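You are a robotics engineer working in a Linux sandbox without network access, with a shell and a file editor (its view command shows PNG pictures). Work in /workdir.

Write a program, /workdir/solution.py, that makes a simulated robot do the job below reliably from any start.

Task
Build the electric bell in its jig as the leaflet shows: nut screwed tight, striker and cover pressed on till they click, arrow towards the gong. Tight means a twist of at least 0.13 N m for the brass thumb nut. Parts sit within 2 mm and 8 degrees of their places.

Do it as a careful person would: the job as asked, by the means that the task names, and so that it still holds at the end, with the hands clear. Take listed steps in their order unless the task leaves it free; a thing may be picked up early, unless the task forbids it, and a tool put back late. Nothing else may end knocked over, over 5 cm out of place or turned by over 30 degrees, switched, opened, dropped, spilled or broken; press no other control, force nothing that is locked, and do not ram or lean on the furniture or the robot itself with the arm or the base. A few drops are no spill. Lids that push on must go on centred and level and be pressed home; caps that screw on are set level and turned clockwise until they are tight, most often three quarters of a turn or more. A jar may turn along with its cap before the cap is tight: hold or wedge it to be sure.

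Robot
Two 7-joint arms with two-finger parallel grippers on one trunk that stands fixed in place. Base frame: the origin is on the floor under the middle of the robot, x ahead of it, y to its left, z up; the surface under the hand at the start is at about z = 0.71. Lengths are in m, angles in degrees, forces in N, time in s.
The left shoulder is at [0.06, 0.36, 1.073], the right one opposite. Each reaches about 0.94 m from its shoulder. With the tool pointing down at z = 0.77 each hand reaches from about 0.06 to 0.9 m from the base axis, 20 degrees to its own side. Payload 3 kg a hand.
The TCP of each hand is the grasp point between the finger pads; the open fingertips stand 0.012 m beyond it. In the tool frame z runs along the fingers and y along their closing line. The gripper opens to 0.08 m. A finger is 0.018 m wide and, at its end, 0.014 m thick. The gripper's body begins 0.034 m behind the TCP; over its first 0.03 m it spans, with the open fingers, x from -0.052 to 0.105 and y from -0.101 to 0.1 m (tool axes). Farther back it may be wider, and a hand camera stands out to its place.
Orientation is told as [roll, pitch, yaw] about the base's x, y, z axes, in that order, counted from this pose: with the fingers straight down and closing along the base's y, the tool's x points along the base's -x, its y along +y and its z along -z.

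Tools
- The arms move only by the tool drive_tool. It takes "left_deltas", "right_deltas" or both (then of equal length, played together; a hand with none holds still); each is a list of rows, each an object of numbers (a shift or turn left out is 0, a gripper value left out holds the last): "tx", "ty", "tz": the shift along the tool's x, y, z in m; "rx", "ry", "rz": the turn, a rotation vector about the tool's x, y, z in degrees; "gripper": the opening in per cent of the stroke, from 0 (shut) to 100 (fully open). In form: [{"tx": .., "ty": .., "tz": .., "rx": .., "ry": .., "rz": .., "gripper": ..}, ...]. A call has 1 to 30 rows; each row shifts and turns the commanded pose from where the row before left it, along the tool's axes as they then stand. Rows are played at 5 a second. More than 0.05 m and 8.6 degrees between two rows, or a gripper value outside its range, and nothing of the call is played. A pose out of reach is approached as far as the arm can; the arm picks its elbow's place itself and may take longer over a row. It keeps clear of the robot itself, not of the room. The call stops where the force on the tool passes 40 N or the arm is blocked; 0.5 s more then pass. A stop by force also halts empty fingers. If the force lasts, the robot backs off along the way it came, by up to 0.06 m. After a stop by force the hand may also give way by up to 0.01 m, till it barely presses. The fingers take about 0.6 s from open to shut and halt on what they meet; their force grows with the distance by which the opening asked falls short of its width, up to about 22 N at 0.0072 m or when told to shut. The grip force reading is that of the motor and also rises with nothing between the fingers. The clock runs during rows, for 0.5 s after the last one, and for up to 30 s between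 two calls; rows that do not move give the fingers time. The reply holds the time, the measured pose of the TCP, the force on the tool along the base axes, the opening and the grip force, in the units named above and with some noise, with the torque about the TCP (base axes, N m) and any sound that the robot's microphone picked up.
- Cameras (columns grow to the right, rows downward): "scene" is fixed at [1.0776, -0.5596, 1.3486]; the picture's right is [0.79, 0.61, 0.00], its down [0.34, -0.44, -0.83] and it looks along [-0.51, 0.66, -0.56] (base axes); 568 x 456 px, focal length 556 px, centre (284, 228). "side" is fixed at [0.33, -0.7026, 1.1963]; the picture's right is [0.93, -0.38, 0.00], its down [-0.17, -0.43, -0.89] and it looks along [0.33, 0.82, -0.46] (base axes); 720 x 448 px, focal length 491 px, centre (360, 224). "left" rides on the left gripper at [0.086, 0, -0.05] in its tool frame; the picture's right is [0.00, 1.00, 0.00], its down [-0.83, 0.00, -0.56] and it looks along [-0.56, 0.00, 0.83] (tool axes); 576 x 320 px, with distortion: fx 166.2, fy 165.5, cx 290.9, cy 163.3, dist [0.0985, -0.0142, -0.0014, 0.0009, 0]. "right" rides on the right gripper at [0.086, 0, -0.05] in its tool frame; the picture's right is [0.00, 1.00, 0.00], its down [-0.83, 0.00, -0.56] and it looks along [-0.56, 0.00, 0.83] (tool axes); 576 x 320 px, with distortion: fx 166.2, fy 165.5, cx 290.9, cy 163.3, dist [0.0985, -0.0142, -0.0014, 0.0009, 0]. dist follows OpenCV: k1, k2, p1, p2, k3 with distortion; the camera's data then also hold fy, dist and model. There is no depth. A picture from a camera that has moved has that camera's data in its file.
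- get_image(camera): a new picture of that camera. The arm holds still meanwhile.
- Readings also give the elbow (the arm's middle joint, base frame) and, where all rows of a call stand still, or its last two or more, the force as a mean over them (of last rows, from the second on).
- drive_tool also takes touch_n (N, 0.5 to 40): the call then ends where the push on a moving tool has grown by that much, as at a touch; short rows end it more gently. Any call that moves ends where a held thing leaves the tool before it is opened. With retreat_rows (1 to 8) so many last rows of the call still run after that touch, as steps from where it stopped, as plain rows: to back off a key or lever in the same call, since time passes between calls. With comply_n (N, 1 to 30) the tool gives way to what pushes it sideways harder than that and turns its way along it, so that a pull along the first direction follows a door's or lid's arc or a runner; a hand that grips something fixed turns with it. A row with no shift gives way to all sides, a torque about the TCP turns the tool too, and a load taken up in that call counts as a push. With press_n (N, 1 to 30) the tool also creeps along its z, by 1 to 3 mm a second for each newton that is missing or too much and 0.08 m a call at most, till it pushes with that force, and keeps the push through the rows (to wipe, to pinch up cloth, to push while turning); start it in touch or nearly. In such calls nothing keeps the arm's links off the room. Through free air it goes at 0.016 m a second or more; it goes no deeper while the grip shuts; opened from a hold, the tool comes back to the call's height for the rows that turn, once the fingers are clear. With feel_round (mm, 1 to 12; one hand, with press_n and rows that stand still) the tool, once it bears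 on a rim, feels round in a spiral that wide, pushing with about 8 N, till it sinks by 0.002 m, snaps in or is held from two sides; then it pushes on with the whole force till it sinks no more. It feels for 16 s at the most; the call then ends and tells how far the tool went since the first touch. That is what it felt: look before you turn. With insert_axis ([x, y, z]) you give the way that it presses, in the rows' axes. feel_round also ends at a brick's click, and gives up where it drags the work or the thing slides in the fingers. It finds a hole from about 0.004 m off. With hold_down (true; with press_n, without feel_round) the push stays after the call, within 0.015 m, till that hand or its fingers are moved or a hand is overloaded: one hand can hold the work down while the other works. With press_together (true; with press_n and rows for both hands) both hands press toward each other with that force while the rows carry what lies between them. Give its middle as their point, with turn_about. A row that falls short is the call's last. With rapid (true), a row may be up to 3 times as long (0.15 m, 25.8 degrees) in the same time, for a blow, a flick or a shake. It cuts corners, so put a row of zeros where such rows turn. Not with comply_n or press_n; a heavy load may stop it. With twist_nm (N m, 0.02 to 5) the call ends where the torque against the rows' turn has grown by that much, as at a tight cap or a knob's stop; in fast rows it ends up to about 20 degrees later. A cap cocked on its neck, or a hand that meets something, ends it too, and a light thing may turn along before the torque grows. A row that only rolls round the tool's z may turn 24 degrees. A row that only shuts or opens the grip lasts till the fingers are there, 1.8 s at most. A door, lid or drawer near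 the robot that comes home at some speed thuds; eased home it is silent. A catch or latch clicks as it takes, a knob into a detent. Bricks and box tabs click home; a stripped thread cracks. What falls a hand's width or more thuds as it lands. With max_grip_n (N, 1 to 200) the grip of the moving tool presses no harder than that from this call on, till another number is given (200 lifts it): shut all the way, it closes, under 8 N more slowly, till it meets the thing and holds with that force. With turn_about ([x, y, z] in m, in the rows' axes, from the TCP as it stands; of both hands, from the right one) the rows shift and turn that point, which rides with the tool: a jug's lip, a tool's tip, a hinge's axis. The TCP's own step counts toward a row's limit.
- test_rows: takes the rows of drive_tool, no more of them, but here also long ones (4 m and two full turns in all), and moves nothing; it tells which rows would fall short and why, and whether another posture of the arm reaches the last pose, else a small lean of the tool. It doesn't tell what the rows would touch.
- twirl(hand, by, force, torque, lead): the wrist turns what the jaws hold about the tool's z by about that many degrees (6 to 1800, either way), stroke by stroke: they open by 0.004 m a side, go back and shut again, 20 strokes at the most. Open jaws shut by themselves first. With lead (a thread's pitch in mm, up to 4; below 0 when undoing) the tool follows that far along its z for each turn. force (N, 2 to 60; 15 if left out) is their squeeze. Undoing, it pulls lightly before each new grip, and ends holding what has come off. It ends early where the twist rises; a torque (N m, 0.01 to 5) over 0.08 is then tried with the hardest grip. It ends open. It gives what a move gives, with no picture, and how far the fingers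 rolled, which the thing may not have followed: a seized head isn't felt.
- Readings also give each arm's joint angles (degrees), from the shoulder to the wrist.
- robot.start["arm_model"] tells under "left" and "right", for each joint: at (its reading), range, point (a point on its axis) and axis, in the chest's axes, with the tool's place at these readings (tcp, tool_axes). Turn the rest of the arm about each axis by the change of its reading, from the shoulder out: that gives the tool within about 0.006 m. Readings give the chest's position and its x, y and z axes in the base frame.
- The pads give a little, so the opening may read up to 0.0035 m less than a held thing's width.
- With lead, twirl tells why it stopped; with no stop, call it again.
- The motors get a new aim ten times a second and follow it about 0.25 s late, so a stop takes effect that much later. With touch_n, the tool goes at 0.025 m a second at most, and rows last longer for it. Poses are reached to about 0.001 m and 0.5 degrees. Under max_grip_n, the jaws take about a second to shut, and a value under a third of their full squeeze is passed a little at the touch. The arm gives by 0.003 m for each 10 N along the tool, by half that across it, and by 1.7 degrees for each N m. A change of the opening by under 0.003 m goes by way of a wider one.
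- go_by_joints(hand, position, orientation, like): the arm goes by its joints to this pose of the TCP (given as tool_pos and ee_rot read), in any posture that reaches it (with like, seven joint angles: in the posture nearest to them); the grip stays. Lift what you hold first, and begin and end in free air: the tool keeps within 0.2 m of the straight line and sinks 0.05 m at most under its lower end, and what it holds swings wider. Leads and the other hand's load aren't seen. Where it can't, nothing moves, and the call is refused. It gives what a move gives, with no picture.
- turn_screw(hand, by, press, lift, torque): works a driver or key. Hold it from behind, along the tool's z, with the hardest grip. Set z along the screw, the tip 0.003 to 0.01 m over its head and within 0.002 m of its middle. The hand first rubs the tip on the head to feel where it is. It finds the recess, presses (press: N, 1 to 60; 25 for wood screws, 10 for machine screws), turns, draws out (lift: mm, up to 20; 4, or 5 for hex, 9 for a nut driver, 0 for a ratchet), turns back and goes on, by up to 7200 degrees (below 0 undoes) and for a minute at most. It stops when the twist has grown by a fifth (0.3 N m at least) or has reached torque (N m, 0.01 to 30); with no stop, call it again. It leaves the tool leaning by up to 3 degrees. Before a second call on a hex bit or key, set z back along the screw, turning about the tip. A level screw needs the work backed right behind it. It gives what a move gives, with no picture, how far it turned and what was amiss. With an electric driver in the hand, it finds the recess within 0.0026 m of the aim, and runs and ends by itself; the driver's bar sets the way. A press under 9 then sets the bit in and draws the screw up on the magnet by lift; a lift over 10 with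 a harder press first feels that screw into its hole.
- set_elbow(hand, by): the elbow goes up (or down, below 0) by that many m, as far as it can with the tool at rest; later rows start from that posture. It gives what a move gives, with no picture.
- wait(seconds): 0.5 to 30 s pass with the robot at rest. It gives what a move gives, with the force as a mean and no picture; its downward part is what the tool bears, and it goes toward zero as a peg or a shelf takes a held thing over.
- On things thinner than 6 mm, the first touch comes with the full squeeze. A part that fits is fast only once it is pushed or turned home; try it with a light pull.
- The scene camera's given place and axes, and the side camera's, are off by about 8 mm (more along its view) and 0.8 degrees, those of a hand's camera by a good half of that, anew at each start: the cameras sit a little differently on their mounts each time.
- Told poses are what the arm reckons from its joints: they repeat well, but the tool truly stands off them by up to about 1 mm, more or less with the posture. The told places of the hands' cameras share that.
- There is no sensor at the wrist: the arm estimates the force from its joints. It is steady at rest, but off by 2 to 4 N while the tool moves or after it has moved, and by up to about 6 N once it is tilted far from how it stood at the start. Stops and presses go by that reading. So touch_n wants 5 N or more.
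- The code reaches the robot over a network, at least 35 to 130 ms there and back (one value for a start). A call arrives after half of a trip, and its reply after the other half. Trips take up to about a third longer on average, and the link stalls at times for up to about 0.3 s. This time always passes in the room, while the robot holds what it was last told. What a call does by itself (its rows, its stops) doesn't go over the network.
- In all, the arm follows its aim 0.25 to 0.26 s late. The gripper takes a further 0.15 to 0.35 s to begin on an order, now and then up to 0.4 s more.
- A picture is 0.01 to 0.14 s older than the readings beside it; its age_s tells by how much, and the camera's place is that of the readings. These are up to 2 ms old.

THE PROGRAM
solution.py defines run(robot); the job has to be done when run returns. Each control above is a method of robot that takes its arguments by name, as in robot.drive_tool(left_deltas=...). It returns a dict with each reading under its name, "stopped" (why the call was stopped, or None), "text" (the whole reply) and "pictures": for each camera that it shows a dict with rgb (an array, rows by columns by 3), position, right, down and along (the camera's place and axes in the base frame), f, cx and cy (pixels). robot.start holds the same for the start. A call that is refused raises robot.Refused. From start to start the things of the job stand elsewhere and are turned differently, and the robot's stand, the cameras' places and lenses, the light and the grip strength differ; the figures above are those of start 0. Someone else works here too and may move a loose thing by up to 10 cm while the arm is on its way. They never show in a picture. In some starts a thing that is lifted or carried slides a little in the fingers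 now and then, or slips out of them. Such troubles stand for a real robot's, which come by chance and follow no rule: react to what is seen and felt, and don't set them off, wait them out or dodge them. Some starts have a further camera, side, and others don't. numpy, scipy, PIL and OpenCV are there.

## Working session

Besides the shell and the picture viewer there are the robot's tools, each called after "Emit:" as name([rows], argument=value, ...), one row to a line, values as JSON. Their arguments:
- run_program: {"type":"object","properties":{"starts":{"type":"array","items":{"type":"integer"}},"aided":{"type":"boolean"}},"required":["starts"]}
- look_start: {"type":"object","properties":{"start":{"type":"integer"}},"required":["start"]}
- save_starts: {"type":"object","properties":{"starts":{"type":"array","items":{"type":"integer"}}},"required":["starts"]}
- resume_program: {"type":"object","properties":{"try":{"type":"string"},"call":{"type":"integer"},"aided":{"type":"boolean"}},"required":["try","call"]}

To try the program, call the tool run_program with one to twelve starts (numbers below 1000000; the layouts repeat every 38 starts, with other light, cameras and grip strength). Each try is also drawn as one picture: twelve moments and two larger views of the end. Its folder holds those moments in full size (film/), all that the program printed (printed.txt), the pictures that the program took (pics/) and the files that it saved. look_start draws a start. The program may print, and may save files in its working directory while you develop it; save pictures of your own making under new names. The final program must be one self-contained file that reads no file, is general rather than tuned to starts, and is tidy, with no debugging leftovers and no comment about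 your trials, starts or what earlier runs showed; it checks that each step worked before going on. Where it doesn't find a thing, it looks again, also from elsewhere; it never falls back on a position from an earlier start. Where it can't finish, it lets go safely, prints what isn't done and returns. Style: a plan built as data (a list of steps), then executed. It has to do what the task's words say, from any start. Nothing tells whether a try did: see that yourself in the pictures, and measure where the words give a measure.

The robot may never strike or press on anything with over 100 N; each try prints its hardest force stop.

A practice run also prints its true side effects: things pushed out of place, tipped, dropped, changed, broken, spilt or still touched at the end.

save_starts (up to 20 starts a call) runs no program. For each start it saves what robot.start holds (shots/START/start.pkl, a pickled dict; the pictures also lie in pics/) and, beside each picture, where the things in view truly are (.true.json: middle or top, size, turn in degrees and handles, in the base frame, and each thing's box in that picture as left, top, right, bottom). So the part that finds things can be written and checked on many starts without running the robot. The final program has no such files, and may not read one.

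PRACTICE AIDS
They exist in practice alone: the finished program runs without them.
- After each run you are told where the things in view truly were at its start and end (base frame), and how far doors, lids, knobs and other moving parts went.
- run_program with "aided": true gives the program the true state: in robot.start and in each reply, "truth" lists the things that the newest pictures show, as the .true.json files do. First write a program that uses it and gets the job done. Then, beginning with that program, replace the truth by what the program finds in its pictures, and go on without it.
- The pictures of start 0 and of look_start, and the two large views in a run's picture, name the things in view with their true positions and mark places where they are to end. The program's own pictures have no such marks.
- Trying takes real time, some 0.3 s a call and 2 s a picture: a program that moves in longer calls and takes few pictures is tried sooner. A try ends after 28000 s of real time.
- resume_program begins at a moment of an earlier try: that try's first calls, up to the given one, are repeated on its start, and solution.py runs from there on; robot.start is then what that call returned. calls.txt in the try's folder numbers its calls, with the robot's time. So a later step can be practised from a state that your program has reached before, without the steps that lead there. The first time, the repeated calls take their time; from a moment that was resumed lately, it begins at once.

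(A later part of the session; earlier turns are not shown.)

```bash
cd /workdir; cat src/g_find.py src/i_bench.py
```

```text
# ---------------------------------------------------------------- finding parts by their colours and outlines

# Colours are taken against the board's: lightness, warmth (red over blue) and tint (green over both), as logarithms.
# Each row: lightness and its spread, warmth and its spread, tint, its growth with warmth and its spread.
COLOURS = {'board': (0, 0.16, 0, 0.02, 0, 0, 0.01), 'wood': (-0.33, 0.22, 0.52, 0.045, 0.03, 0, 0.015),
           'black': (-0.65, 0.4, 0.18, 0.04, -0.01, 0, 0.015), 'white': (0, 0.42, 0.21, 0.05, 0.01, 0, 0.015),
           'label': (0, 0.4, 0.21, 0.05, 0, 0, 0.015), 'print': (0.25, 0.25, 0.22, 0.07, 0, -0.3, 0.02),
           'tape': (0.05, 0.3, 0.3, 0.05, 0.04, 0, 0.015), 'bore': (-0.85, 0.45, 0.28, 0.06, 0.02, 0, 0.02),
           'steel': (-0.25, 0.4, 0.22, 0.08, 0.01, 0, 0.02), 'iron': (-0.8, 0.28, 0.1, 0.1, -0.01, 0, 0.02),
           'chrome': (0, 0.3, 0.16, 0.05, -0.02, 0, 0.02), 'mirror': (-0.53, 0.25, 0.19, 0.2, -0.01, 0, 0.025),
           'flange': (-1.05, 0.5, 0.12, 0.14, -0.02, 0, 0.03), 'hole': (-1.8, 0.65, 0.25, 0.3, 0.02, 0.2, 0.05),
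           'copper': (-1.45, 0.42, 1.3, 0.5, -0.01, 0.13, 0.06), 'brass': (-0.55, 0.42, 0.9, 0.26, 0.2, 0.27, 0.03),
           'red': (-0.78, 0.36, 1.2, 0.25, -0.45, -0.38, 0.045), 'slot': (-2, 0.6, 1, 0.5, -0.35, -0.42, 0.08),
           'plate': (0, 0.45, 0.23, 0.06, 0.01, 0, 0.015), 'grey': (-0.4, 0.6, 0.22, 0.14, 0, 0, 0.025), 'any': (-0.7, 0.8, 0.5, 0.5, 0, 0, 0.14)}
LAYERS = [m for m in COLOURS if m not in ('board', 'wood', 'black', 'plate', 'grey', 'any')] + ['around']
SLANTS = 8                                             # directions of edges that are told apart
DIRECTIONS = sphere(220).astype(np.float32)


def likelihood(colours, row):
    light, light_spread, warm, warm_spread, tint, growth, tint_spread = row
    warmer = colours[1] - warm
    far = 1 + (((colours[0] - light) / light_spread) ** 2 + (warmer / warm_spread) ** 2
               + ((colours[2] - tint - growth * warmer) / tint_spread) ** 2) / 5
    return 1 / (np.square(far * far) * (light_spread * warm_spread * tint_spread))


class Clues:
    """For each pixel of a view, how much it speaks for each material and each slant of edge, against what is known."""

    def __init__(self, view, solids):
        self.view, self.rows = view, int(view.size[1])
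        self.known = []
        self.depth = np.full(view.size.prod(), np.inf, np.float32)
        self.owner = np.full(view.size.prod(), -1, np.int16)
        self.add([s.moved(view.tool) for s in view.hand] + BENCH + BOARD + FITTINGS + BASE + FURNITURE + solids)

    def add(self, solids):
        rays = self.view.rays()
        for solid in solids:
            reach = solid.reach(self.view.eye, rays)
            self.owner[reach < self.depth] = len(self.known)
            self.depth = np.minimum(self.depth, reach)
            self.known.append(solid.material)
        self.weigh()

    def weigh(self):
        owner = self.owner.reshape(self.rows, -1)
        border = cv2.morphologyEx(owner, cv2.MORPH_GRADIENT, np.ones((3, 3))) > 0
        border = cv2.dilate(border.astype(np.uint8), cv2.getStructuringElement(cv2.MORPH_CROSS, (3, 3))).ravel() > 0
        names = list(COLOURS)
        behind = np.array([names.index(m if m in names else 'any') for m in self.known + ['any']])[self.owner]
        board, wood = (behind == 0) & ~border, (behind == 1) & ~border
        logs = np.log(cv2.GaussianBlur(self.view.rgb.astype(np.float32), (0, 0), 0.6) + 8).reshape(-1, 3)
        colours = np.float32([[1 / 3] * 3, [1, 0, -1], [-0.5, 1, -0.5]]) @ logs.T
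        middles = [np.median(colours[:, part & (self.depth < 450)][:, ::5], 1) if (part & (self.depth < 450)).sum() > 1500 else None
                   for part in (board, wood)]
        table = dict(COLOURS)
        if middles[0] is None:
            middles[0] = (np.median(colours, 1) if middles[1] is None else middles[1]) - np.float32((-0.33, 0.52, 0.03))
        colours -= middles[0][:, None]
        if middles[1] is not None:
            light, warm, tint = (middles[1] - middles[0]).tolist()
            table['wood'] = (light, 0.22, warm, 0.04, tint, 0, 0.013)
        usual = np.zeros(len(behind), np.float32)
        for number in np.unique(behind):
            here = behind == number
            usual[here] = likelihood(colours[:, here], table[names[number]])
        odd = (likelihood(colours, COLOURS['grey']) + likelihood(colours, COLOURS['any'])) / 2
        each = [likelihood(colours, COLOURS[m]) for m in LAYERS[:-1]]
        rare = 0.05 * odd + 0.15 * np.mean(each, 0)
        usual = np.where(behind == names.index('any'), 6 * odd, np.where(border, usual / 2 + 2 * odd, usual)) + rare
        plain = board | wood
        floor = np.where(plain, -2.5, -1).astype(np.float32)
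        layers = [np.clip(np.log(one / usual + 1e-6), floor, 4) for one in each]
        layers.append(np.where(plain, np.clip(np.log(1.15 - rare / usual), -2, 0.1), 0))
        shade = cv2.GaussianBlur(self.view.rgb, (0, 0), 2).reshape(-1, 3).mean(1, np.float32)
        across, down = (s.reshape(-1, 3).astype(np.float32) / FINE * (170 / (shade + 50))[:, None] for s in self.view.slopes)
        xx, xy, yy = ((a * b) @ np.float32([1 / 3] * 3) for a, b in ((across, across), (across, down), (down, down)))
        slopes = [np.sqrt(np.maximum(xx * np.sin(t) ** 2 - 2 * xy * np.sin(t) * np.cos(t) + yy * np.cos(t) ** 2, 0))
                  for t in np.arange(SLANTS, dtype=np.float32) * np.float32(np.pi / SLANTS)]
        top = np.where(plain, 1, np.where(border, 0.3, 0.7)).astype(np.float32)
        for k in range(SLANTS):
            clear = np.maximum(slopes[k] - slopes[k - SLANTS // 2] - 0.7, 0)
            layers.append(5 * (np.minimum(clear / (clear + 4), top) - 0.3))
        self.maps = np.array([(25 * layer).astype(np.int8) for layer in layers])
        self.limit = np.where(behind < 2, 9999, np.minimum(self.depth + 6, 9999)).astype(np.int16)
        frame = np.ones((self.rows, len(behind) // self.rows), bool)
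        frame[1:-1, 1:-1] = False
        self.limit[frame.ravel()] = -9999

    def read(self, local, layers):
        """The clues under points in the camera's frame (poses x 3 x points), and which of the points show."""
        x, y = self.view.pixels(local[:, 0], local[:, 1], local[:, 2])
        columns = len(self.limit) // self.rows
        cells = np.clip(y + 0.5, 0, self.rows - 1).astype(np.int32) * columns + np.clip(x + 0.5, 0, columns - 1).astype(np.int32)
        shown = (norm(local.transpose(0, 2, 1)) < self.limit[cells]) & (local[:, 2] > 15)
        return self.maps[layers, cells] * shown, shown


class Kind(Shape):
    """A kind of part. 'ups' are the directions in it that point up as it lies; 'twins' map it on to itself."""

    def __init__(self, name, solids, key, ups, twins=(), turned=False):
        super().__init__(solids)
        self.name, self.key, self.twins, self.turned = name, key, np.array([np.eye(4), *twins]), turned
        self.rests = np.array([swing(unit(up), EZ) @ pose(-self.middle) for up in ups])
        self.tilts = np.array([angle(up, EZ) for up in ups])
        bulk = [s for s in solids if -s.gap(s.middle) > 0.1]
        self.outside = outer_points(bulk, 4)
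        self.outside = self.outside[np.unique(np.rint(self.outside / 2.5), axis=0, return_index=True)[1]]
        self.feet = self.outside[np.random.default_rng(0).permutation(len(self.outside))[:260]]
        self.marks = self.middle + 0.7 * self.radius * np.vstack([np.eye(3), -np.eye(3)])
        if turned:
            self.marks[:, :2] = 0
        surface = skin(solids, self.radius / 22)
        keys = surface[0][np.isin(surface[2], key)] - self.middle
        keys = np.vstack([carry(spin(a), keys) for a in range(0, 360, 10)])
        self.footprint = cv2.GaussianBlur(np.histogram2d(*keys[:, :2].T, 35, [(-52.5, 52.5)] * 2)[0], (0, 0), 1)
        looks = [self.look(self.middle + 200 * direction, *surface) for direction in DIRECTIONS]
        self.spots, self.lines = (np.array(part, np.float32) for part in zip(*looks))

    def look(self, eye, points, normals, materials):
        """Weighted samples of what shows from an eye: spots with their layers, and bits of edge with their directions."""
        chance, sight = np.random.default_rng(0), unit(eye - self.middle)
        areas = np.maximum((unit(eye - points) * normals).sum(1), 0) * (self.radius / 22) ** 2
        areas *= np.where(np.isin(materials, ['hole', 'bore', 'label', 'print']), 2.5, 1)
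        areas[areas > 0] *= ~hidden(self.solids, points[areas > 0], eye)
        ids, _ = self.edges(eye)
        across = np.cross(self.steps[ids], sight)
        lengths = norm(across)
        around = np.vstack([self.points[ids] + 2.5 * side * unit(across) for side in (1, -1)])
        free = ~hidden(self.solids, eye + 2 * (around - eye), eye)
        layers = np.r_[[LAYERS.index(m) for m in materials], np.full(len(around), len(LAYERS) - 1)]
        areas = np.r_[areas, 2.5 * np.tile(lengths, 2) * free]
        odds = areas / np.sqrt(np.bincount(layers, areas)[layers] + 1)
        samples = []
        for rows, sizes, odds in ((np.c_[np.vstack([points, around]), layers], areas, odds),
                                  (np.c_[self.points[ids], unit(self.steps[ids])], 6 * lengths, lengths)):
            marks = (np.arange(200) * 0.618034 + chance.random()) % 1
            picks = np.searchsorted(np.cumsum(odds) / odds.sum(), marks)
            samples.append(np.c_[rows[picks], sizes[picks] / odds[picks] * odds.sum()].T)
        return samples

    def rate(self, poses, clues, count=200):
        """How much the pictures speak for each pose, and the same for each unit of the part that shows."""
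        total, seen = np.zeros(len(poses)), np.zeros(len(poses))
        for clue in clues:
            frames = (clue.view.back @ poses).astype(np.float32)
            turn, shift = frames[:, :3, :3], frames[:, :3, 3:]
            middles = turn @ self.middle.astype(np.float32) + shift[:, :, 0]
            which = ((-middles[:, None] @ turn)[:, 0] @ DIRECTIONS.T).argmax(1)
            spots, lines = self.spots[which, :, :count], self.lines[which, :, :count]
            local, along = turn @ lines[:, :3] + shift, turn @ lines[:, 3:6]
            slant = np.arctan2(along[:, 1] * local[:, 2] - along[:, 2] * local[:, 1], along[:, 0] * local[:, 2] - along[:, 2] * local[:, 0])
            slants = len(LAYERS) + np.rint(slant * (SLANTS / np.pi)).astype(np.int32) % SLANTS
            nearness = (200 / np.maximum(norm(middles), 130)) ** 2 / count
            for places, layers, weights in ((turn @ spots[:, :3] + shift, spots[:, 3].astype(np.int32), spots[:, 4]), (local, slants, lines[:, 6])):
                values, shown = clue.read(places, layers)
                total += nearness * (values * weights).sum(1) / 25
                seen += nearness * (shown * weights).sum(1)
        return total, seen

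    def gone(self, at, clues):
        """Whether the pictures show mostly bare bench where a part should be."""
        points, bare, seen = carry(at, self.feet), 0, 0
        for clue in clues:
            values, shown = clue.read(carry(clue.view.back, points).T[None], LAYERS.index('around'))
            bare, seen = bare + (values > 0).mean(), seen + (values != 0).mean()
        return seen > 0.4 and bare > 0.7 * seen

    def differ(self, poses, other):
        """How far a part is from lying as at another pose, for each pose."""
        others = carry(other @ self.twins, self.marks)
        return norm(carry(poses, self.marks)[:, None] - others).max(2).min(1)

    def clearance(self, poses, heights):
        feet = carry(poses, self.feet)
        return (feet[..., 2] - height(heights, feet)).min(1)


def likely_places(kind, clues, heights, count):
    """Spots on the bench where the pictures show most of a part's key materials."""
    x, y = np.mgrid[-330:400:3., -140:248:3.]
    points, total = np.stack([x, y, 0 * x], -1), 0
    for lift in (5, 12, 0.7 * kind.radius):
        points[..., 2] = cv2.GaussianBlur(np.minimum(height(heights, points), 20), (0, 0), 2) + lift
        votes, seen = 0, 0.5
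        for clue in clues:
            local = carry(clue.view.back, points).transpose(0, 2, 1)
            values, shown = zip(*(clue.read(local, LAYERS.index(m)) for m in kind.key))
            nearness = np.minimum(1, 250 / norm(points - clue.view.eye)) ** 2
            votes, seen = votes + nearness * np.max(values, 0), seen + nearness * shown[0]
        total = np.maximum(total, cv2.filter2D(np.maximum(votes / seen - 10, 0), -1, kind.footprint, borderType=cv2.BORDER_CONSTANT))
    places = []
    for _ in range(count):
        best = np.unravel_index(total.argmax(), total.shape)
        places.append(points[best])
        total[norm(points[..., :2] - points[best][:2]) < max(18, 0.7 * kind.radius)] = -1
    return places


def find_leaflet(views):
    shape, doubt = Shape(LEAFLET, 4), (10, 10, 0.2, 0.05, 0.05, 3)
    tries = [refine(shape, pose((x, y, BENCH_Z)), views, (10, 7, 5, 3, 2), doubt) for x in (-495, -485, -475) for y in (-15, 5)]
    return max(tries, key=lambda found: found[1])


def distinct(kind, poses, scores, gap, count):
    """Numbers of the best poses that differ from each other."""
    order, kept = np.argsort(-scores)[:40 * count], []
    while len(order) and len(kept) < count:
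        kept.append(order[0])
        order = order[kind.differ(poses[order], poses[order[0]]) > gap]
    return kept


def judge(kind, poses, clues, heights, count=200):
    """Scores of poses: what the pictures say, less a fine for floating or sinking."""
    scores = []
    for some in np.array_split(poses, 1 + len(poses) * count // 30000):
        total, seen = kind.rate(some, clues, count)
        scores.append(total - seen * np.minimum(0.1 * np.maximum(np.abs(kind.clearance(some, heights)) - 0.7, 0), 1))
    return np.concatenate(scores)


def polish(kind, at, clues, heights, others):
    """Fit a pose to the edges, and lay it flat if the pictures allow that."""
    views = [clue.view for clue in clues]
    fitted = refine(kind, at, views, (2.5, 2, 1.5), (2,) * 3 + (8,) * 3, others)[0]
    poses, bonus = [at, fitted], [0.94, 1]
    tilt, about = angle(fitted[:3, 2], EZ), carry(fitted, kind.middle)
    off = min(kind.tilts - tilt, key=abs)
    if abs(off) < 9:
        flat = nudged(fitted, np.r_[0, 0, 0, off * unit(np.cross(EZ, fitted[:3, 2]))], about)
        flat = shifted(flat, (0, 0, -kind.clearance(flat[None], heights)[0]))
        sway = 0.05 if abs(tilt + off - 90) > 45 else 1
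        poses.append(refine(kind, flat, views, (2, 1.5, 1.5), (3, 3, 0.15, sway, sway, 10), others)[0])
        bonus.append(1.05)
    scores = judge(kind, np.array(poses), clues, heights) * bonus
    return scores.max(), poses[scores.argmax()]


def search(kind, clues, heights, others, places, spread):
    """The poses near some places that suit the pictures best, as (score, pose), best first."""
    chance = np.random.default_rng(len(places))

    def settle(poses, share):
        poses[:, 2, 3] -= share * kind.clearance(poses, heights)
        return poses

    count = 900 * len(places) + 2500
    spots = np.array(places)[np.arange(count) % len(places)] + chance.normal(0, spread, (count, 3))
    tilts = chance.normal(0, 18, (count, 3)) * (1, 1, 0) * (chance.random((count, 1)) < 0.5)
    rests = kind.rests[np.where(chance.random(count) < 0.3, 0, chance.integers(len(kind.rests), size=count))]
    poses = settle(stack(spots, tilts) @ stack(0 * spots, chance.uniform(0, 360, (count, 1)) * EZ) @ rests, 1)
    scores = judge(kind, poses, clues, heights, 32)
    for keep, brood, step, points in ((160, 8, 4, 32), (100, 10, 3, 40), (60, 14, 2.2, 48), (40, 20, 1.6, 64),
                                      (24, 24, 1.2, 80), (16, 30, 0.9, 100), (12, 30, 0.7, 200)):
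        parents = np.repeat(poses[distinct(kind, poses, scores, 0.25 * kind.radius, keep)], brood, 0)
        count, about = len(parents), carry(parents, kind.middle[None])[:, 0]
        steps = chance.normal(0, step * (kind.radius / 20) ** 0.5, (count, 6)) * (chance.random((count, 6)) < 0.6)
        steps[::brood] = 0
        poses = stack(about + steps[:, :3], steps[:, 3:] * 80 / kind.radius) @ stack(-about, 0 * about) @ parents
        poses = settle(poses, (chance.random(count) < 0.6) & (np.arange(count) % brood > 0))
        scores = judge(kind, poses, clues, heights, points)
    best = poses[distinct(kind, poses, scores, 0.25 * kind.radius, 5)]
    best = [*best, *(best[0] @ pose(kind.middle, turn) @ pose(-kind.middle) for turn in ((180, 0, 0), (0, 0, 90), (0, 0, 180)))]
    scores, poses = (np.array(part) for part in zip(*(polish(kind, at, clues, heights, others) for at in best)))
    return [(scores[k], poses[k]) for k in distinct(kind, poses, scores, 0.25 * kind.radius, 3)]


KINDS = {kind.name: kind for kind in (
    Kind('cover', COVER, ['red'], [EZ, EX, -EX, EY, -EY, -EZ]),
    Kind('tape', TAPE, ['tape'], [EZ], turned=True),
    Kind('striker', STRIKER, ['steel', 'brass'], [(-0.15, 0, 1), -EZ, (0.1, 1, 0), (0.1, -1, 0)]),
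    Kind('gong', GONG, ['chrome'], [EZ], turned=True),
    Kind('coil', COIL, ['copper', 'flange'], [EZ, -EZ, EX, EY, EX + EY, EX - EY], [spin(180)]),
    Kind('nut', NUT, ['brass'], [EZ, -EZ, EX], turned=True),
    Kind('spacer', SPACER, ['white'], [EZ, EX], [pose((0, 0, 18), (180, 0, 0))], turned=True),
    Kind('yoke', YOKE, ['steel', 'iron'], [EZ, (1, 0, -0.12), -EZ], [spin(180)]))}
# ---------------------------------------------------------------- the bench: what lies where, and the hands that look at it

PARK = {'left': pose((250, 620, 1100), (0, 0, 40)) @ DOWN, 'right': pose((300, -620, 1100), (0, 0, -40)) @ DOWN}
# The first views of each hand: the spot looked at, the heading, the lean and the distance.
TOUR = {'right': [((0, 0, 0), 180, 34, 170), ((0, 0, 0), 90, 25, 230), ((70, 120, 0), 90, 10, 210),
                  ((200, 10, 0), 90, 10, 220), ((200, 0, 0), 0, 25, 200)],
        'left': [((0, 0, 0), 0, 34, 170), ((0, 0, 0), 90, 25, 230), ((-70, 120, 0), 90, 10, 210),
                 ((-120, -20, 0), 90, 10, 220), ((-180, 0, 0), 180, 28, 220)]}
UNSEEN = [box('any', (-300, 350), (-150, 200), (0, 50))]


class Thing:
    def __init__(self, name):
        self.kind, self.at, self.built = KINDS[name], None, False

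    @property
    def middle(self):
        return carry(self.at, self.kind.middle)

    @property
    def solids(self):
        return [] if self.at is None else [s.moved(self.at) for s in self.kind.solids]


class Bench:
    def __init__(self, robot):
        self.hands = [Hand(robot, side) for side in ('right', 'left')]
        self.active = None
        self.things = [Thing(name) for name in ('cover', 'tape', 'striker', 'gong', 'coil', 'coil', 'nut', 'spacer', 'yoke')]
        self.leaflet = [Solid(s.material, np.vstack([carry(pose((-472, y, BENCH_Z)), s.corners) for y in (-25, 15)])) for s in LEAFLET]
        self.unseen = UNSEEN

    def solids(self, *without):
        return [s for thing in self.things if thing not in without for s in thing.solids]

    def clutter(self, *without):
        return Clutter(self.leaflet[:1] + self.unseen + self.solids(*without), self.leaflet[1:])

    def use(self, hand):
        """Make way for a hand by parking the other."""
        if self.active is not hand:
            other = self.hands[hand is self.hands[0]]
            park = inv(other.jig) @ PARK[other.side]
            if self.active is None:
                other.drive(between(other.goal, park, 45, 8))
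            else:
                other.travel(park, self.clutter())
            self.active = hand

    def look_at(self, hand, spot, wishes, costs):
        """A view of a spot from the cheapest (heading, lean, distance) that the hand can get to, or None."""
        self.use(hand)
        clutter = self.clutter()
        tools = np.array([hand.facing(spot, *wish) for wish in wishes])
        joints, room = hand.postures(tools, clutter)
        costs = costs + np.abs(joints - hand.joints).max(1) / 150 + np.maximum(25 - room, 0) / 15
        costs[(room < 6) | (clutter.hand_room(tools, 80, 8) < 7)] = np.inf
        for k in np.argsort(costs)[:12]:
            if np.isfinite(costs[k]) and hand.route(tools[k], clutter) is not None:
                hand.travel(tools[k], clutter, opening=80)
                return hand.look()
        return None

    def tour(self, hand):
        changes = np.mgrid[-40:41:20, -10:31:10, -30:31:30].reshape(3, -1).T
        views = [self.look_at(hand, spot, wish + changes, norm(changes / (20, 8, 30))) for spot, *wish in TOUR[hand.side]]
        return [view for view in views if view is not None]

    def start(self, pictures):
        """Find the jig, learn how each camera sits, and find everything."""
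        jig = max((find_jig(View(pictures[h.side], h.aim, h.opening)) for h in self.hands), key=lambda found: found[0])[1]
        views = []
        for hand in self.hands:
            hand.jig = jig
        for hand in self.hands:
            hand.jig = jig
            own = self.tour(hand)
            jig, hand.mount, share = calibrate(own, jig, find_pads(own, hand.mount), (8, 6, 4, 3, 2, 1.5, 1.5))
            hand.jig, views = jig, views + own
        at, share = find_leaflet(views)
        if share > 0.3:
            self.leaflet = [s.moved(at) for s in LEAFLET]
        self.find(self.things, views)
        self.unseen = []

    def clues(self, views, *without):
        solids = self.leaflet + self.solids(*without)
        return [Clues(view, solids) for view in views]

    def find(self, things, views, near=None):
        """Look for things in some views, anywhere or near a spot. What doesn't show well enough is marked as lost."""
        for thing in things:
            thing.at = None
        clues = self.clues(views)
        for thing in things:
            kind, solids = thing.kind, self.solids()
            heights = stamp(GROUND.copy(), self.leaflet[:1] + solids)
            places, spread = (likely_places(kind, clues, heights, 4), 0.25 * kind.radius) if near is None else ([near], 3)
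            found = search(kind, clues, heights, self.leaflet + BOARD + PILLAR + solids, places, spread)
            total, seen = kind.rate(found[0][1][None], clues)
            thing.doubt = [(found[0][0] - score, at) for score, at in found[1:]]
            thing.quality = total[0] / max(seen[0], 1)
            if total[0] > 0.2 * seen[0] + 300:
                thing.at = max(found[0][1] @ kind.twins, key=lambda at: round(at[2, 2], 3))
                if thing is not things[-1]:
                    for clue in clues:
                        clue.add(thing.solids)

    def inspect(self, thing, hand):
        """Close views of a thing from two sides."""
        wishes = np.array([(heading, lean, distance) for heading in range(0, 360, 20)
                           for lean, distance in ((34, 160), (20, 175), (48, 165), (30, 210), (56, 185))])
        spot, views = thing.middle, []
        eyes = np.array([(hand.facing(spot, *wish) @ hand.mount)[:3, 3] for wish in wishes])
        others, points = self.leaflet + BOARD + BASE + self.solids(thing), carry(thing.at, thing.kind.feet[:40])
        costs = np.abs(wishes[:, 1] - 34) / 30 + (wishes[:, 2] - 160) / 30 + [4 * hidden(others, points, eye).mean() for eye in eyes]
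        for _ in range(2):
            view = self.look_at(hand, spot, wishes, costs)
            if view is not None:
                views.append(view)
                costs = costs + np.maximum(50 - angle(eyes - spot, view.eye - spot), 0) / 10
        return views
```

```bash
cd /workdir; cat src/h_grip.py; cat dev/t28.py dev/t29.py dev/t24.py dev/both.sh dev/rec.py dev/build.sh
```

```text
# ---------------------------------------------------------------- ways to take hold of a part

ALL_ROUND = range(0, 360, 15)
BOTH_WAYS = 0, 180


def endways(z):
    return pose((0, 0, z), np.c_[EY, EZ, EX])


# Faces that the pads can pinch: a frame in the part, turns of the closing line from that frame's y, half the faces'
# width, their lower and upper end, and whether the part can be built in when held there.
PINCHES = {'yoke': [(pose(), BOTH_WAYS, 3.5, 9, 27, True), (pose(), BOTH_WAYS, 5.8, 0, 7.8, False),
                    (pose(), (90, 270), 22, 0, 7.8, False), (endways(3.9), BOTH_WAYS, 9, -5.8, 5.8, False)],
           'coil': [(pose(), ALL_ROUND, 2, 0, 19, True), (endways(9.5), BOTH_WAYS, 8, -8, 8, False)],
           'spacer': [(pose(), ALL_ROUND, 0, 0, 18, True), (endways(9), BOTH_WAYS, 6, -6, 6, False)],
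           'gong': [(pose(), ALL_ROUND, 0, 0, 9, True)],
           'nut': [(pose(), ALL_ROUND, 0, 0, 11.3, True), (endways(6.9), BOTH_WAYS, 5, -5, 5, False)],
           'striker': [(pose(), BOTH_WAYS, 5.9, 0, 11.6, True), (pose(), (90, 270), 15, 4.2, 11.6, True),
                       (pose((25, 0, 0)), BOTH_WAYS, 9, 2, 3.4, False)],
           'cover': [(pose(), (0, 90, 180, 270), 12, 0, 47, True)]}
GRIP = np.dtype([('pose', float, (4, 4)), ('stand', float, (4, 4)), ('width', float), ('gap', float), ('cost', float),
                 ('turn', int), ('lean', int), ('aside', float), ('pinch', int), ('final', bool)])


def seen_from(poses, points, axis):
    """One coordinate of some points in each of many frames."""
    return np.float32(poses[:, :3, axis]) @ np.float32(points.T) - np.float32((poses[:, :3, axis] * poses[:, :3, 3]).sum(1))[:, None]


@lru_cache
def pad_places(half, low, high):
    """Tool poses, for a closing line along y, whose pads cover enough of a face; with leans, side shifts and costs."""
    face = np.array([(x, 0, z) for x in np.linspace(-half, half, 1 + int(half)) for z in np.arange(low + 0.5, high, 1 + (high > 40))])
    wide = 6 if half < 14 else 15
    leans, asides, depths = np.mgrid[-180:180:5, -wide:wide + 1:3, -8:(high - low) / 2 + 10:1.0].reshape(3, -1)
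    poses = stack(np.tile((0, 0, (low + high) / 2), (len(leans), 1)), leans[:, None] * EY) @ DOWN
    poses = poses @ stack(-np.c_[asides, 0 * asides, depths], np.zeros((len(leans), 3)))
    x, z = (seen_from(poses, face, k) for k in (0, 2))
    under = (np.abs(x) < 8.7) & (z > -6) & (z < TIP)
    cover = np.hypot(*((np.where(under, k, -99).max(1) - np.where(under, k, 99).min(1)).clip(0) for k in (x, z)))
    sunk = np.where(under, TIP - z, 0).max(1)
    costs = 0.35 * np.maximum(12 - cover, 0) + 0.35 * np.maximum(9 - sunk, 0) + 0.12 * np.abs(asides) + 0.03 * np.abs(depths - 3)
    good = (cover > 3.5) & (sunk > 3.5)
    return poses[good], leans[good], asides[good], costs[good]


def grips_on(kind, at, clutter):
    """The grips on a lying part that leave the fingertips and the corners of the hand room."""
    found = []
    for number, (frame, turns, half, low, high, final) in enumerate(PINCHES[kind.name]):
        poses, leans, asides, costs = pad_places(half, low, high)
        band = carry(inv(frame), kind.outside)
        band = band[(band[:, 2] > low - 0.1) & (band[:, 2] < high + 0.1)]
        for turn in turns:
            across = carry(spin(-turn), band)
            width = 2 * across[np.abs(across[:, 0]) < 9, 1].max()
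            grips = np.zeros(len(poses), GRIP)
            grips['pose'], grips['lean'], grips['aside'] = frame @ spin(turn) @ poses, leans, asides
            grips['width'], grips['turn'], grips['pinch'], grips['final'], grips['cost'] = width, turn, number, final, costs
            rise = at[2, :3] @ grips['pose'][:, :3, :3]
            grips = grips[(rise[:, 2] < -0.45) & (np.abs(rise[:, 1]) < 0.7)]
            side, out, ahead = (seen_from(grips['pose'], kind.feet, k) for k in range(3))
            grips = grips[~((abs(side) < 10.5) & (ahead < TIP + 1) & (abs(out) > width / 2 + 1.5) | (ahead < -30)).any(1)]
            grips = grips[clutter.room(carry(at @ grips['pose'], PALM_CORNERS), 7) > 1.3]
            extra = np.full(len(grips), np.inf)
            for gap, margin, fine in ((5, 1, 2.5), (8, 2, 0.8), (14, 3, 0)):
                room = np.min([clutter.finger_room(at @ grips['pose'], min(width + g, 80), margin, TIP_POINTS) for g in (0, gap)], 0)
                cost = np.where(room > 0.8, fine + 0.4 * np.maximum(2.5 - room, 0), np.inf)
                grips['gap'][cost < extra] = min(gap, 80 - width)
                extra = np.minimum(cost, extra)
            grips['cost'] += extra
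            found.append(grips[np.isfinite(extra)])
    return np.concatenate(found)


def shortlist(at, grips, clutter, count=60):
    """The cheapest grip from each direction, if the whole hand has room for it; so many at most."""
    grips = grips[np.argsort(grips['cost'])[:np.isfinite(grips['cost']).sum()]]
    grips = grips[np.sort(np.unique(grips[['turn', 'lean', 'pinch']], return_index=True)[1])]
    kept = grips[:0]
    for first in range(0, len(grips), count):
        some = grips[first:first + count]
        rooms = [clutter.hand_room(at @ some['pose'] @ pose((0, 0, -back)), some['width'] + some['gap'], 1) for back in (0, 15, 30, APPROACH)]
        kept = np.concatenate([kept, some[np.min(rooms, 0) > 0.3]])
        if len(kept) >= count:
            break
    return kept


APPROACH = 45                                          # the hand comes at a part from this far back


def strain(hand, tools, clutter):
    """A cost for tool poses that grows near the arm's limits and is infinite beyond them."""
    room = hand.postures(tools, clutter)[1]
    return np.where(room > 4, np.maximum(25 - room, 0) / 10, np.inf)


def reach_cost(hand, tools, clutter):
    return np.maximum(strain(hand, tools, clutter), strain(hand, tools @ pose((0, 0, -APPROACH)), clutter))


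def building_grip(step, kind, at, hands, clutter):
    """The best (cost, hand, grip, seat) for taking a part and building it in at one go, or None."""
    grips = grips_on(kind, at, clutter)
    grips = grips[(np.abs(grips['lean']) <= step.lean) & grips['final'] & ((grips['aside'] == 0) | (step.lean > 0))]
    best = None
    for facing in step.facings:
        seats = pose(step.seat) @ stack(np.zeros((len(grips), 3)), (facing - grips['turn'])[:, None] * EZ)
        fits = kind.turned | ((facing - grips['turn']) % (360 // len(kind.twins)) == 0)
        some = grips[fits]
        tools = shifted(seats[fits], (0, 0, step.short)) @ some['pose']
        room = np.min([clutter.finger_room(tools, np.minimum(some['width'] + g, 80), 2, TIP_POINTS) for g in (0, 6)], 0)
        some['cost'] += np.where(room > 1, 0.08 * np.abs(some['lean']) + 0.1 * np.abs(some['aside']), np.inf)
        some = shortlist(at, some, clutter)
        if not len(some):
            continue
        seats = pose(step.seat) @ stack(np.zeros((len(some), 3)), (facing - some['turn'])[:, None] * EZ)
        tools = shifted(seats, (0, 0, step.short)) @ some['pose']
        free = clutter.hand_room(tools, np.minimum(some['width'] + 6, 80), 1) > 0.3
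        for hand, extra in hands:
            costs = np.where(free, some['cost'], np.inf) + extra + 0.4 * step.facings.index(facing)
            costs += reach_cost(hand, at @ some['pose'], clutter) + reach_cost(hand, tools, clutter)
            k = costs.argmin()
            if costs[k] < (best[0] if best else np.inf):
                best = costs[k], hand, some[k], seats[k]
    return best


# ---------------------------------------------------------------- putting a part down where it can be taken better

RIGHTS_ITSELF = {'yoke': 17, 'coil': 26, 'spacer': 22, 'nut': 28, 'gong': 25, 'striker': 12, 'cover': 20}   # from such a tilt


def grounded(kind, turns):
    """Poses with the given turns that stand a part on the floor z = 0, its middle over the origin."""
    stands = turns.copy()
    stands[:, :3, 3] = -turns[:, :3, :3] @ kind.middle
    stands[:, 2, 3] = -(np.float32(turns[:, 2, :3]) @ np.float32(kind.feet.T)).min(1)
    return stands


def standing(kind, grips, up, slack):
    """Poses that stand a part with some direction up, but for a tilt that spares the hand; and whether the hand has room."""
    along = (swing(up, EZ) @ grips['pose'])[:, :3, 2]
    tilts = unit(np.cross(along, -EZ)) * np.minimum(slack, angle(along, -EZ))[:, None]
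    stands = grounded(kind, stack(0 * tilts, tilts) @ swing(up, EZ))
    rise = (stands @ grips['pose'])[:, 2]
    rise[:, 1] = -np.abs(rise[:, 1])
    fingers = (rise[:, :3] @ FINGER_CORNERS.T).min(1) + rise[:, 1] * (grips['width'] / 2 + 4) + rise[:, 3]
    return stands, (fingers > 1.5) & ((rise[:, :3] @ PALM_CORNERS.T).min(1) + rise[:, 3] > 5)


def free_spots(kind, near, clutter):
    """Level spots with room all round for a part, each with a cost."""
    spots = np.mgrid[-220:320:10., -70:220:10., :1].reshape(3, -1).T
    spots[:, 2] = height(clutter.heights, spots).round()
    room = np.zeros(len(spots))
    for level in (0, BENCH_Z):
        flat = (np.abs(clutter.heights - level) < 0.5).astype(np.uint8)
        room = np.maximum(room, height(cv2.distanceTransform(flat, cv2.DIST_L2, 5), spots))
    costs = np.maximum(kind.radius + 35 - room, 0) / 8 + norm(spots - near) / 400 + norm(spots) / 400 - spots[:, 2] / 30
    costs[room < kind.radius + 4] = np.inf
    found = []
    while len(found) < 6 and np.isfinite(costs.min()):
        found.append((costs.min(), spots[costs.argmin()]))
        costs[norm(spots - found[-1][1]) < 45] = np.inf
    return found


def placing(hand, stand, grip, opening, spots, clutter):
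    """The best (cost, pose) for setting a held part down at one of some spots; a lying part best has its top to the robot."""
    if not spots:
        return np.inf, None
    costs = np.repeat([cost for cost, _ in spots], 12)
    places = np.array([pose(spot) @ spin(turn) @ stand for _, spot in spots for turn in range(0, 360, 30)])
    free = np.min([clutter.hand_room(places @ grip @ pose((0, 0, -back)), opening, 3) for back in (0, 20, APPROACH)], 0) > 0.5
    costs = np.where(free, costs + (1 + places[:, 1, 2]) / 2 + reach_cost(hand, places @ grip, clutter), np.inf)
    return costs.min(), places[costs.argmin()]


def clearing_move(kind, at, hands, clutter):
    """The best (cost, hand, grip, place) for moving a part into the open, or None.

    The part is stood upright if that can be done, else laid on its side if it is upside down, else left as it lies."""
    grips, spots = grips_on(kind, at, clutter), free_spots(kind, carry(at, kind.middle), clutter)
    rests = [up @ twin[:3, :3].T for up in kind.rests[:, 2, :3] for twin in kind.twins]
    aims = [(rests[:len(kind.twins)], RIGHTS_ITSELF[kind.name])]
    if kind.turned:
        rests = [carry(spin(turn), up) for up in rests for turn in range(0, 360, 30)]
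    if at[2, 2] < -0.5:
        aims.append(([up for up in rests if abs(up[2]) < 0.5], 12))
    aims.append(([max(rests, key=lambda up: up @ at[2, :3])], 8))
    for ups, most in aims:
        some, extra = grips.copy(), np.full(len(grips), np.inf)
        for up in ups:
            for share in (1, 0.7, 0.4, 0):
                stands, fits = standing(kind, grips, up, share * most)
                fits &= 2.5 * share ** 2 < extra
                some['stand'][fits], extra[fits] = stands[fits], 2.5 * share ** 2
        some['cost'] += extra + 0.01 * angle((at @ some['pose'])[:, :3, 2], -EZ)
        some, best = shortlist(at, some, clutter), (np.inf,)
        for hand, extra in hands if len(some) else ():
            costs = some['cost'] + extra + reach_cost(hand, at @ some['pose'], clutter)
            for k in np.argsort(costs)[:5]:
                if costs[k] < best[0]:
                    cost, place = placing(hand, some[k]['stand'], some[k]['pose'], min(some[k]['width'] + 8, 80), spots, clutter)
                    best = min(best, (costs[k] + cost, hand, some[k], place), key=lambda move: move[0])
        if np.isfinite(best[0]):
            return best
    return None


def pushing_move(kind, at, hands, clutter):
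    """The best (cost, hand, first pose, last pose) for pushing a part into the open with shut fingers, or None."""
    feet, middle = carry(at, kind.feet), carry(at, kind.middle)
    floor = feet[:, 2].min()
    turns = np.array([spin(heading) @ pose(turn=(side, lean, 0)) @ DOWN
                      for heading in range(0, 360, 15) for lean in (-45, -30, -15, 0, 15, 28) for side in (-20, 0, 20)])
    tips = carry(turns, np.vstack([TIP_POINTS, TIP_POINTS * (1, -1, 1)]))
    tall = cv2.distanceTransform((clutter.heights < 60).astype(np.uint8), cv2.DIST_L2, 5)
    steep = cv2.distanceTransform((clutter.heights < floor + 4).astype(np.uint8), cv2.DIST_L2, 5)
    moves = []
    for heading in range(0, 360, 15):
        way, across = spin(heading)[:3, :2].T
        for length in (25, 45, 70):
            end = middle + length * way
            swept = np.vstack([feet + k * way for k in range(3, length + 1, 6)])
            if (height(clutter.heights, swept) > swept[:, 2] + 2).mean() > 0.002 or end[1] < -80:
                break
            gain = sum(min(height(far, end), most) - min(height(far, middle), most) for far, most in ((tall, 150), (steep, 50)))
            for aside in (-8, 0, 8):
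                ahead = feet[np.abs((feet - middle) @ across - aside) < 20]
                tools = turns.copy()
                tools[:, :3, 3] = (((ahead @ way).min() - 3 - (tips @ way).max(1))[:, None] * way + (middle @ across + aside) * across
                                   + (floor + 2.5 - tips[..., 2].min(1))[:, None] * EZ - TIP * (turns[:, :3, 2] @ across)[:, None] * across)
                tools = tools[(clutter.room(carry(tools, PALM_CORNERS), 7) > 1.3) & (clutter.finger_room(tools, 0, 2, TIP_POINTS) > 1)]
                costs = angle(tools[:, :3, 2], -EZ) / 40 + np.abs(tools[:, 2, 1]) * 2 + 2 * np.maximum(-tools[:, :3, 2] @ way, 0)
                moves += [(cost + abs(aside) / 8 - gain / 15, tool, (length + 3) * way) for cost, tool in zip(costs, tools) if gain > 10]
    moves.sort(key=lambda move: move[0])
    for first in range(0, len(moves), 200):
        costs, tools, ways = (np.array(part) for part in zip(*moves[first:first + 200]))
        backs = tools @ pose((0, 0, -APPROACH))
        for share in (0, 0.3, 0.6, 1):
            for some in (tools, (tools + backs) / 2, backs):
                ok = np.flatnonzero(np.isfinite(costs))
                costs[ok[clutter.hand_room(stack(share * ways[ok], 0 * ways[ok]) @ some[ok], 0, 1) < 0.3]] = np.inf
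        ok = np.isfinite(costs)
        if ok.any():
            tools, ends = tools[ok], stack(ways[ok], 0 * ways[ok]) @ tools[ok]
            totals = [costs[ok] + extra + reach_cost(hand, tools, clutter) + reach_cost(hand, ends, clutter) for hand, extra in hands]
            which, k = np.unravel_index(np.argmin(totals), np.shape(totals))
            if np.isfinite(totals[which][k]):
                return totals[which][k], hands[which][0], tools[k], ends[k]
    return None
from t24 import *
for n in map(int,sys.argv[1:]):
    b=setup(n); H=[(h,0) for h in b.hands]
    for st in PLAN:
        t=min([t for t in b.things if t.kind.name==st.part and not t.built],key=lambda t:-t.at[2,2]); out=''
        for k in range(5):
            cl=b.clutter(t); t0=time.time()
            p=building_grip(st,t.kind,t.at,H,cl)
            if p is not None: out+=' direct %.1f'%p[0]; break
            m=clearing_move(t.kind,t.at,H,cl)
            out+=' [%s tilt %d]'%(t.middle.round(),angle(t.at[:3,2],EZ))
            if m is None:
                q=pushing_move(t.kind,t.at,H,cl)
                if q is None: out+=' STUCK'; break
                out+=' push c%.1f %s by %s z%s (%.1fs);'%(q[0],q[1].side[0],(q[3]-q[2])[:2,3].round(),q[2][:3,2].round(1),time.time()-t0); t.at=shifted(t.at,(q[3]-q[2])[:3,3]*.93); continue
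            c,h,g,P=m
            out+=' move c%.1f g%.1f gap%d %s lean %d->%d to %s tilt %d (%.1fs);'%(c,g['cost'],g['gap'],h.side[0],angle((t.at@g['pose'])[:3,2],-EZ),angle((P@g['pose'])[:3,2],-EZ),carry(P,t.kind.middle).round(),angle(P[:3,2],EZ),time.time()-t0)
            rests=[up@tw[:3,:3].T for up in t.kind.rests[:,2,:3] for tw in t.kind.twins]
            if t.kind.turned: rests=[carry(spin(a),u) for u in rests for a in range(0,360,5)]
            up=max(rests,key=lambda u:u@P[2,:3]); R=swing(P[:3,:3]@up,EZ)@P; m_=carry(P,t.kind.middle)
            t.at=pose((m_[0],m_[1],float(height(cl.heights,m_))))@grounded(t.kind,R[None])[0]; t.at=max(t.at@t.kind.twins,key=lambda a:round(a[2,2],3))
        if 'tilt' in out or p[0]>4.5: print(n,st.part,out)
        t.at=pose(st.seat); t.built=True
from t24 import *
for n,name,x in ((6,'yoke',-244),(7,'yoke',-205),(17,'yoke',-216),(18,'striker',-190),(37,'coil',-237)):
    b=setup(n); t=min([t for t in b.things if t.kind.name==name],key=lambda t:abs(t.middle[0]-x)); k=t.kind
    order=[s.part for s in PLAN]
    for o in b.things:
        if o.kind.name in order and order.index(o.kind.name)<order.index(name): o.at=None
    cl=b.clutter(t); g=grips_on(k,t.at,cl); s=shortlist(t.at,g,cl)
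    print(n,name,'by pinch',np.bincount(g['pinch']),np.bincount(s['pinch']),[int(np.isfinite(reach_cost(h,t.at@s['pose'],cl)).sum()) if len(s) else 0 for h in b.hands],[(h.chain.solve(h.jig@t.at@s['pose'])[1]>4).sum() if len(s) else 0 for h in b.hands])
    import lib
    room=lib.__dict__['ROOM']; 
    e=Clutter([]); e.heights=GROUND.copy(); g0=grips_on(k,t.at,e); print('   ground only',np.bincount(g0['pinch']))
    for p in np.unique(g0['pinch']):
      for turn in np.unique(g0['turn'][g0['pinch']==p])[:4]:
        gg=g0[(g0['pinch']==p)&(g0['turn']==turn)]; best=gg[np.argmin(gg['cost']+.05*angle((t.at@gg['pose'])[:,:3,2],-EZ))]; T=t.at@best['pose']
        print('    pinch',p,turn,'lean',best['lean'],'cost %.1f'%best['cost'],'x',T[:3,0].round(1),'z',T[:3,2].round(1),'palm',[round(float(cl.room(carry(T,outer_points([q],14)),7))) for q in PALM],'fingers %.1f'%cl.finger_room(T[None],best['width']+best['gap'],1)[0])
from data import *
if 'PLAN' not in globals(): exec(open('x5.py').read().split('JIG =')[0])
class R: pass
def setup(n):
    r=R(); r.start=pickle.load(open('/workdir/shots/%d/start.pkl'%n,'rb'))
    b=Bench(r); L,res=pickle.load(open('/tmp/det%d.pkl'%n,'rb')); b.leaflet=[s.moved(L) for s in LEAFLET]; b.unseen=[]
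    for h in b.hands: h.jig,h.mount=pickle.load(open(RUNS[n]+'/cal_%s.pkl'%h.side,'rb'))
    for t,(nm,T,_) in zip(b.things,res): t.at=max(T@t.kind.twins,key=lambda a:round(a[2,2],3))
    return b
if __name__=='__main__':
  for n in map(int,sys.argv[1:]):
    b=setup(n)
    for st in PLAN:
        t=[t for t in b.things if t.kind.name==st.part and not t.built][0]; cl=b.clutter(t)
        if building_grip(st,t.kind,t.at,[(h,0) for h in b.hands],cl) is None and t.at[2,2]>.5:
            g=grips_on(t.kind,t.at,cl); g2=g[(np.abs(g['lean'])<=st.lean)&(g['pinch']==0)&(g['turn']%180==0)]; s=shortlist(t.kind,t.at,g2,cl); sa=shortlist(t.kind,t.at,g,cl)
            ok=lambda s:[int(np.isfinite(reach_cost(h,t.at@s['pose'],cl)).sum()) if len(s) else 0 for h in b.hands]
            print(n,st.part,t.middle.round(),'yaw %d tilt %d'%(np.degrees(np.arctan2(t.at[1,0],t.at[0,0])),angle(t.at[:3,2],EZ)),len(g),len(g2),len(s),ok(s),'any',len(sa),ok(sa))
        t.at=pose(st.seat); t.built=True
export OMP_NUM_THREADS=1 OPENBLAS_NUM_THREADS=1; python3 $1 0 5 6 7 8 9 11 13 > /tmp/a.txt 2>&1 & python3 $1 14 17 18 19 25 29 33 37 > /tmp/b.txt 2>&1; wait; cat /tmp/a.txt /tmp/b.txt
import pickle, time, resource
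np.set_printoptions(precision=2, suppress=True, linewidth=200)
_count = [0]; _calls = [0]; _t0 = time.time(); _log = open('log.txt', 'w')
def log(*a): print(*a, file=_log, flush=True)
def _saved(self):
    self.reading = self.robot.wait(seconds=0.5)
    r = self.robot.get_image(camera=self.side)
    picture = r['pictures'][self.side]
    view = View(picture, tool_pose(self.reading, self.side), self.opening)
    view.put(self.tool, self.mount)
    view.truth = r.get('truth'); view.n = _count[0]
    pickle.dump(dict(picture=picture, told=view.told, opening=view.opening, side=self.side, jig=self.jig, mount=self.mount, truth=r.get('truth'), tag=getattr(self, 'tag', '')), open('v%03d.pkl' % _count[0], 'wb'))
    log('  view', _count[0], self.side, self.tool[:3, 3])
    _count[0] += 1
    return view
Hand.look = _saved
class Spy:
    """logs every call"""
    def __init__(s, robot): s.r = robot; s.start = robot.start; s.Refused = robot.Refused; s.hands = {}
    def __getattr__(s, name):
        def call(**k):
            r = getattr(s.r, name)(**k); _calls[0] += 1
            if name == 'get_image' or name == 'wait' and k['seconds'] == 0.5: return r
            side = k.get('hand') or ('left' if 'left_deltas' in k else 'right'); h = s.hands.get(side)
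            rows = k.get(side + '_deltas', [])
            opts = {a: b for a, b in k.items() if 'deltas' not in a and a != 'hand'}
            if h is not None:
                T = inv(h.jig) @ tool_pose(r, side)
                log('   #%d t%.0f %s %s n%d g%s %s -> %s F%s w%.1f gf%.0f %s' % (_calls[0], r['time'], side[0], name[:5], len(rows), ('%.0f' % (0.8 * rows[0]['gripper']) if rows and 'gripper' in rows[0] else '-'), opts or '', T[:3, 3], np.round(r[side + '_wrist_force'], 0), 1000 * r[side + '_gripper_width'], r[side + '_grip_force'], extra(r)))
            return r
        return call
def extra(r):
    return ' | '.join(l for l in r['text'].split('\n') if l.strip() and not l.startswith(('left_', 'right_', 'chest', 'time')))[:400]
#!/bin/bash
# build.sh [extra files...] : concatenate src into solution.py
cd /workdir; python3 - "$@" <<'P'
import sys,glob
fs=sorted(glob.glob('src/[a-z]_*.py'))+sys.argv[1:]
open('solution.py','w').write('\n\n'.join(open(f).read().rstrip('\n')+'\n' for f in fs))
P
```

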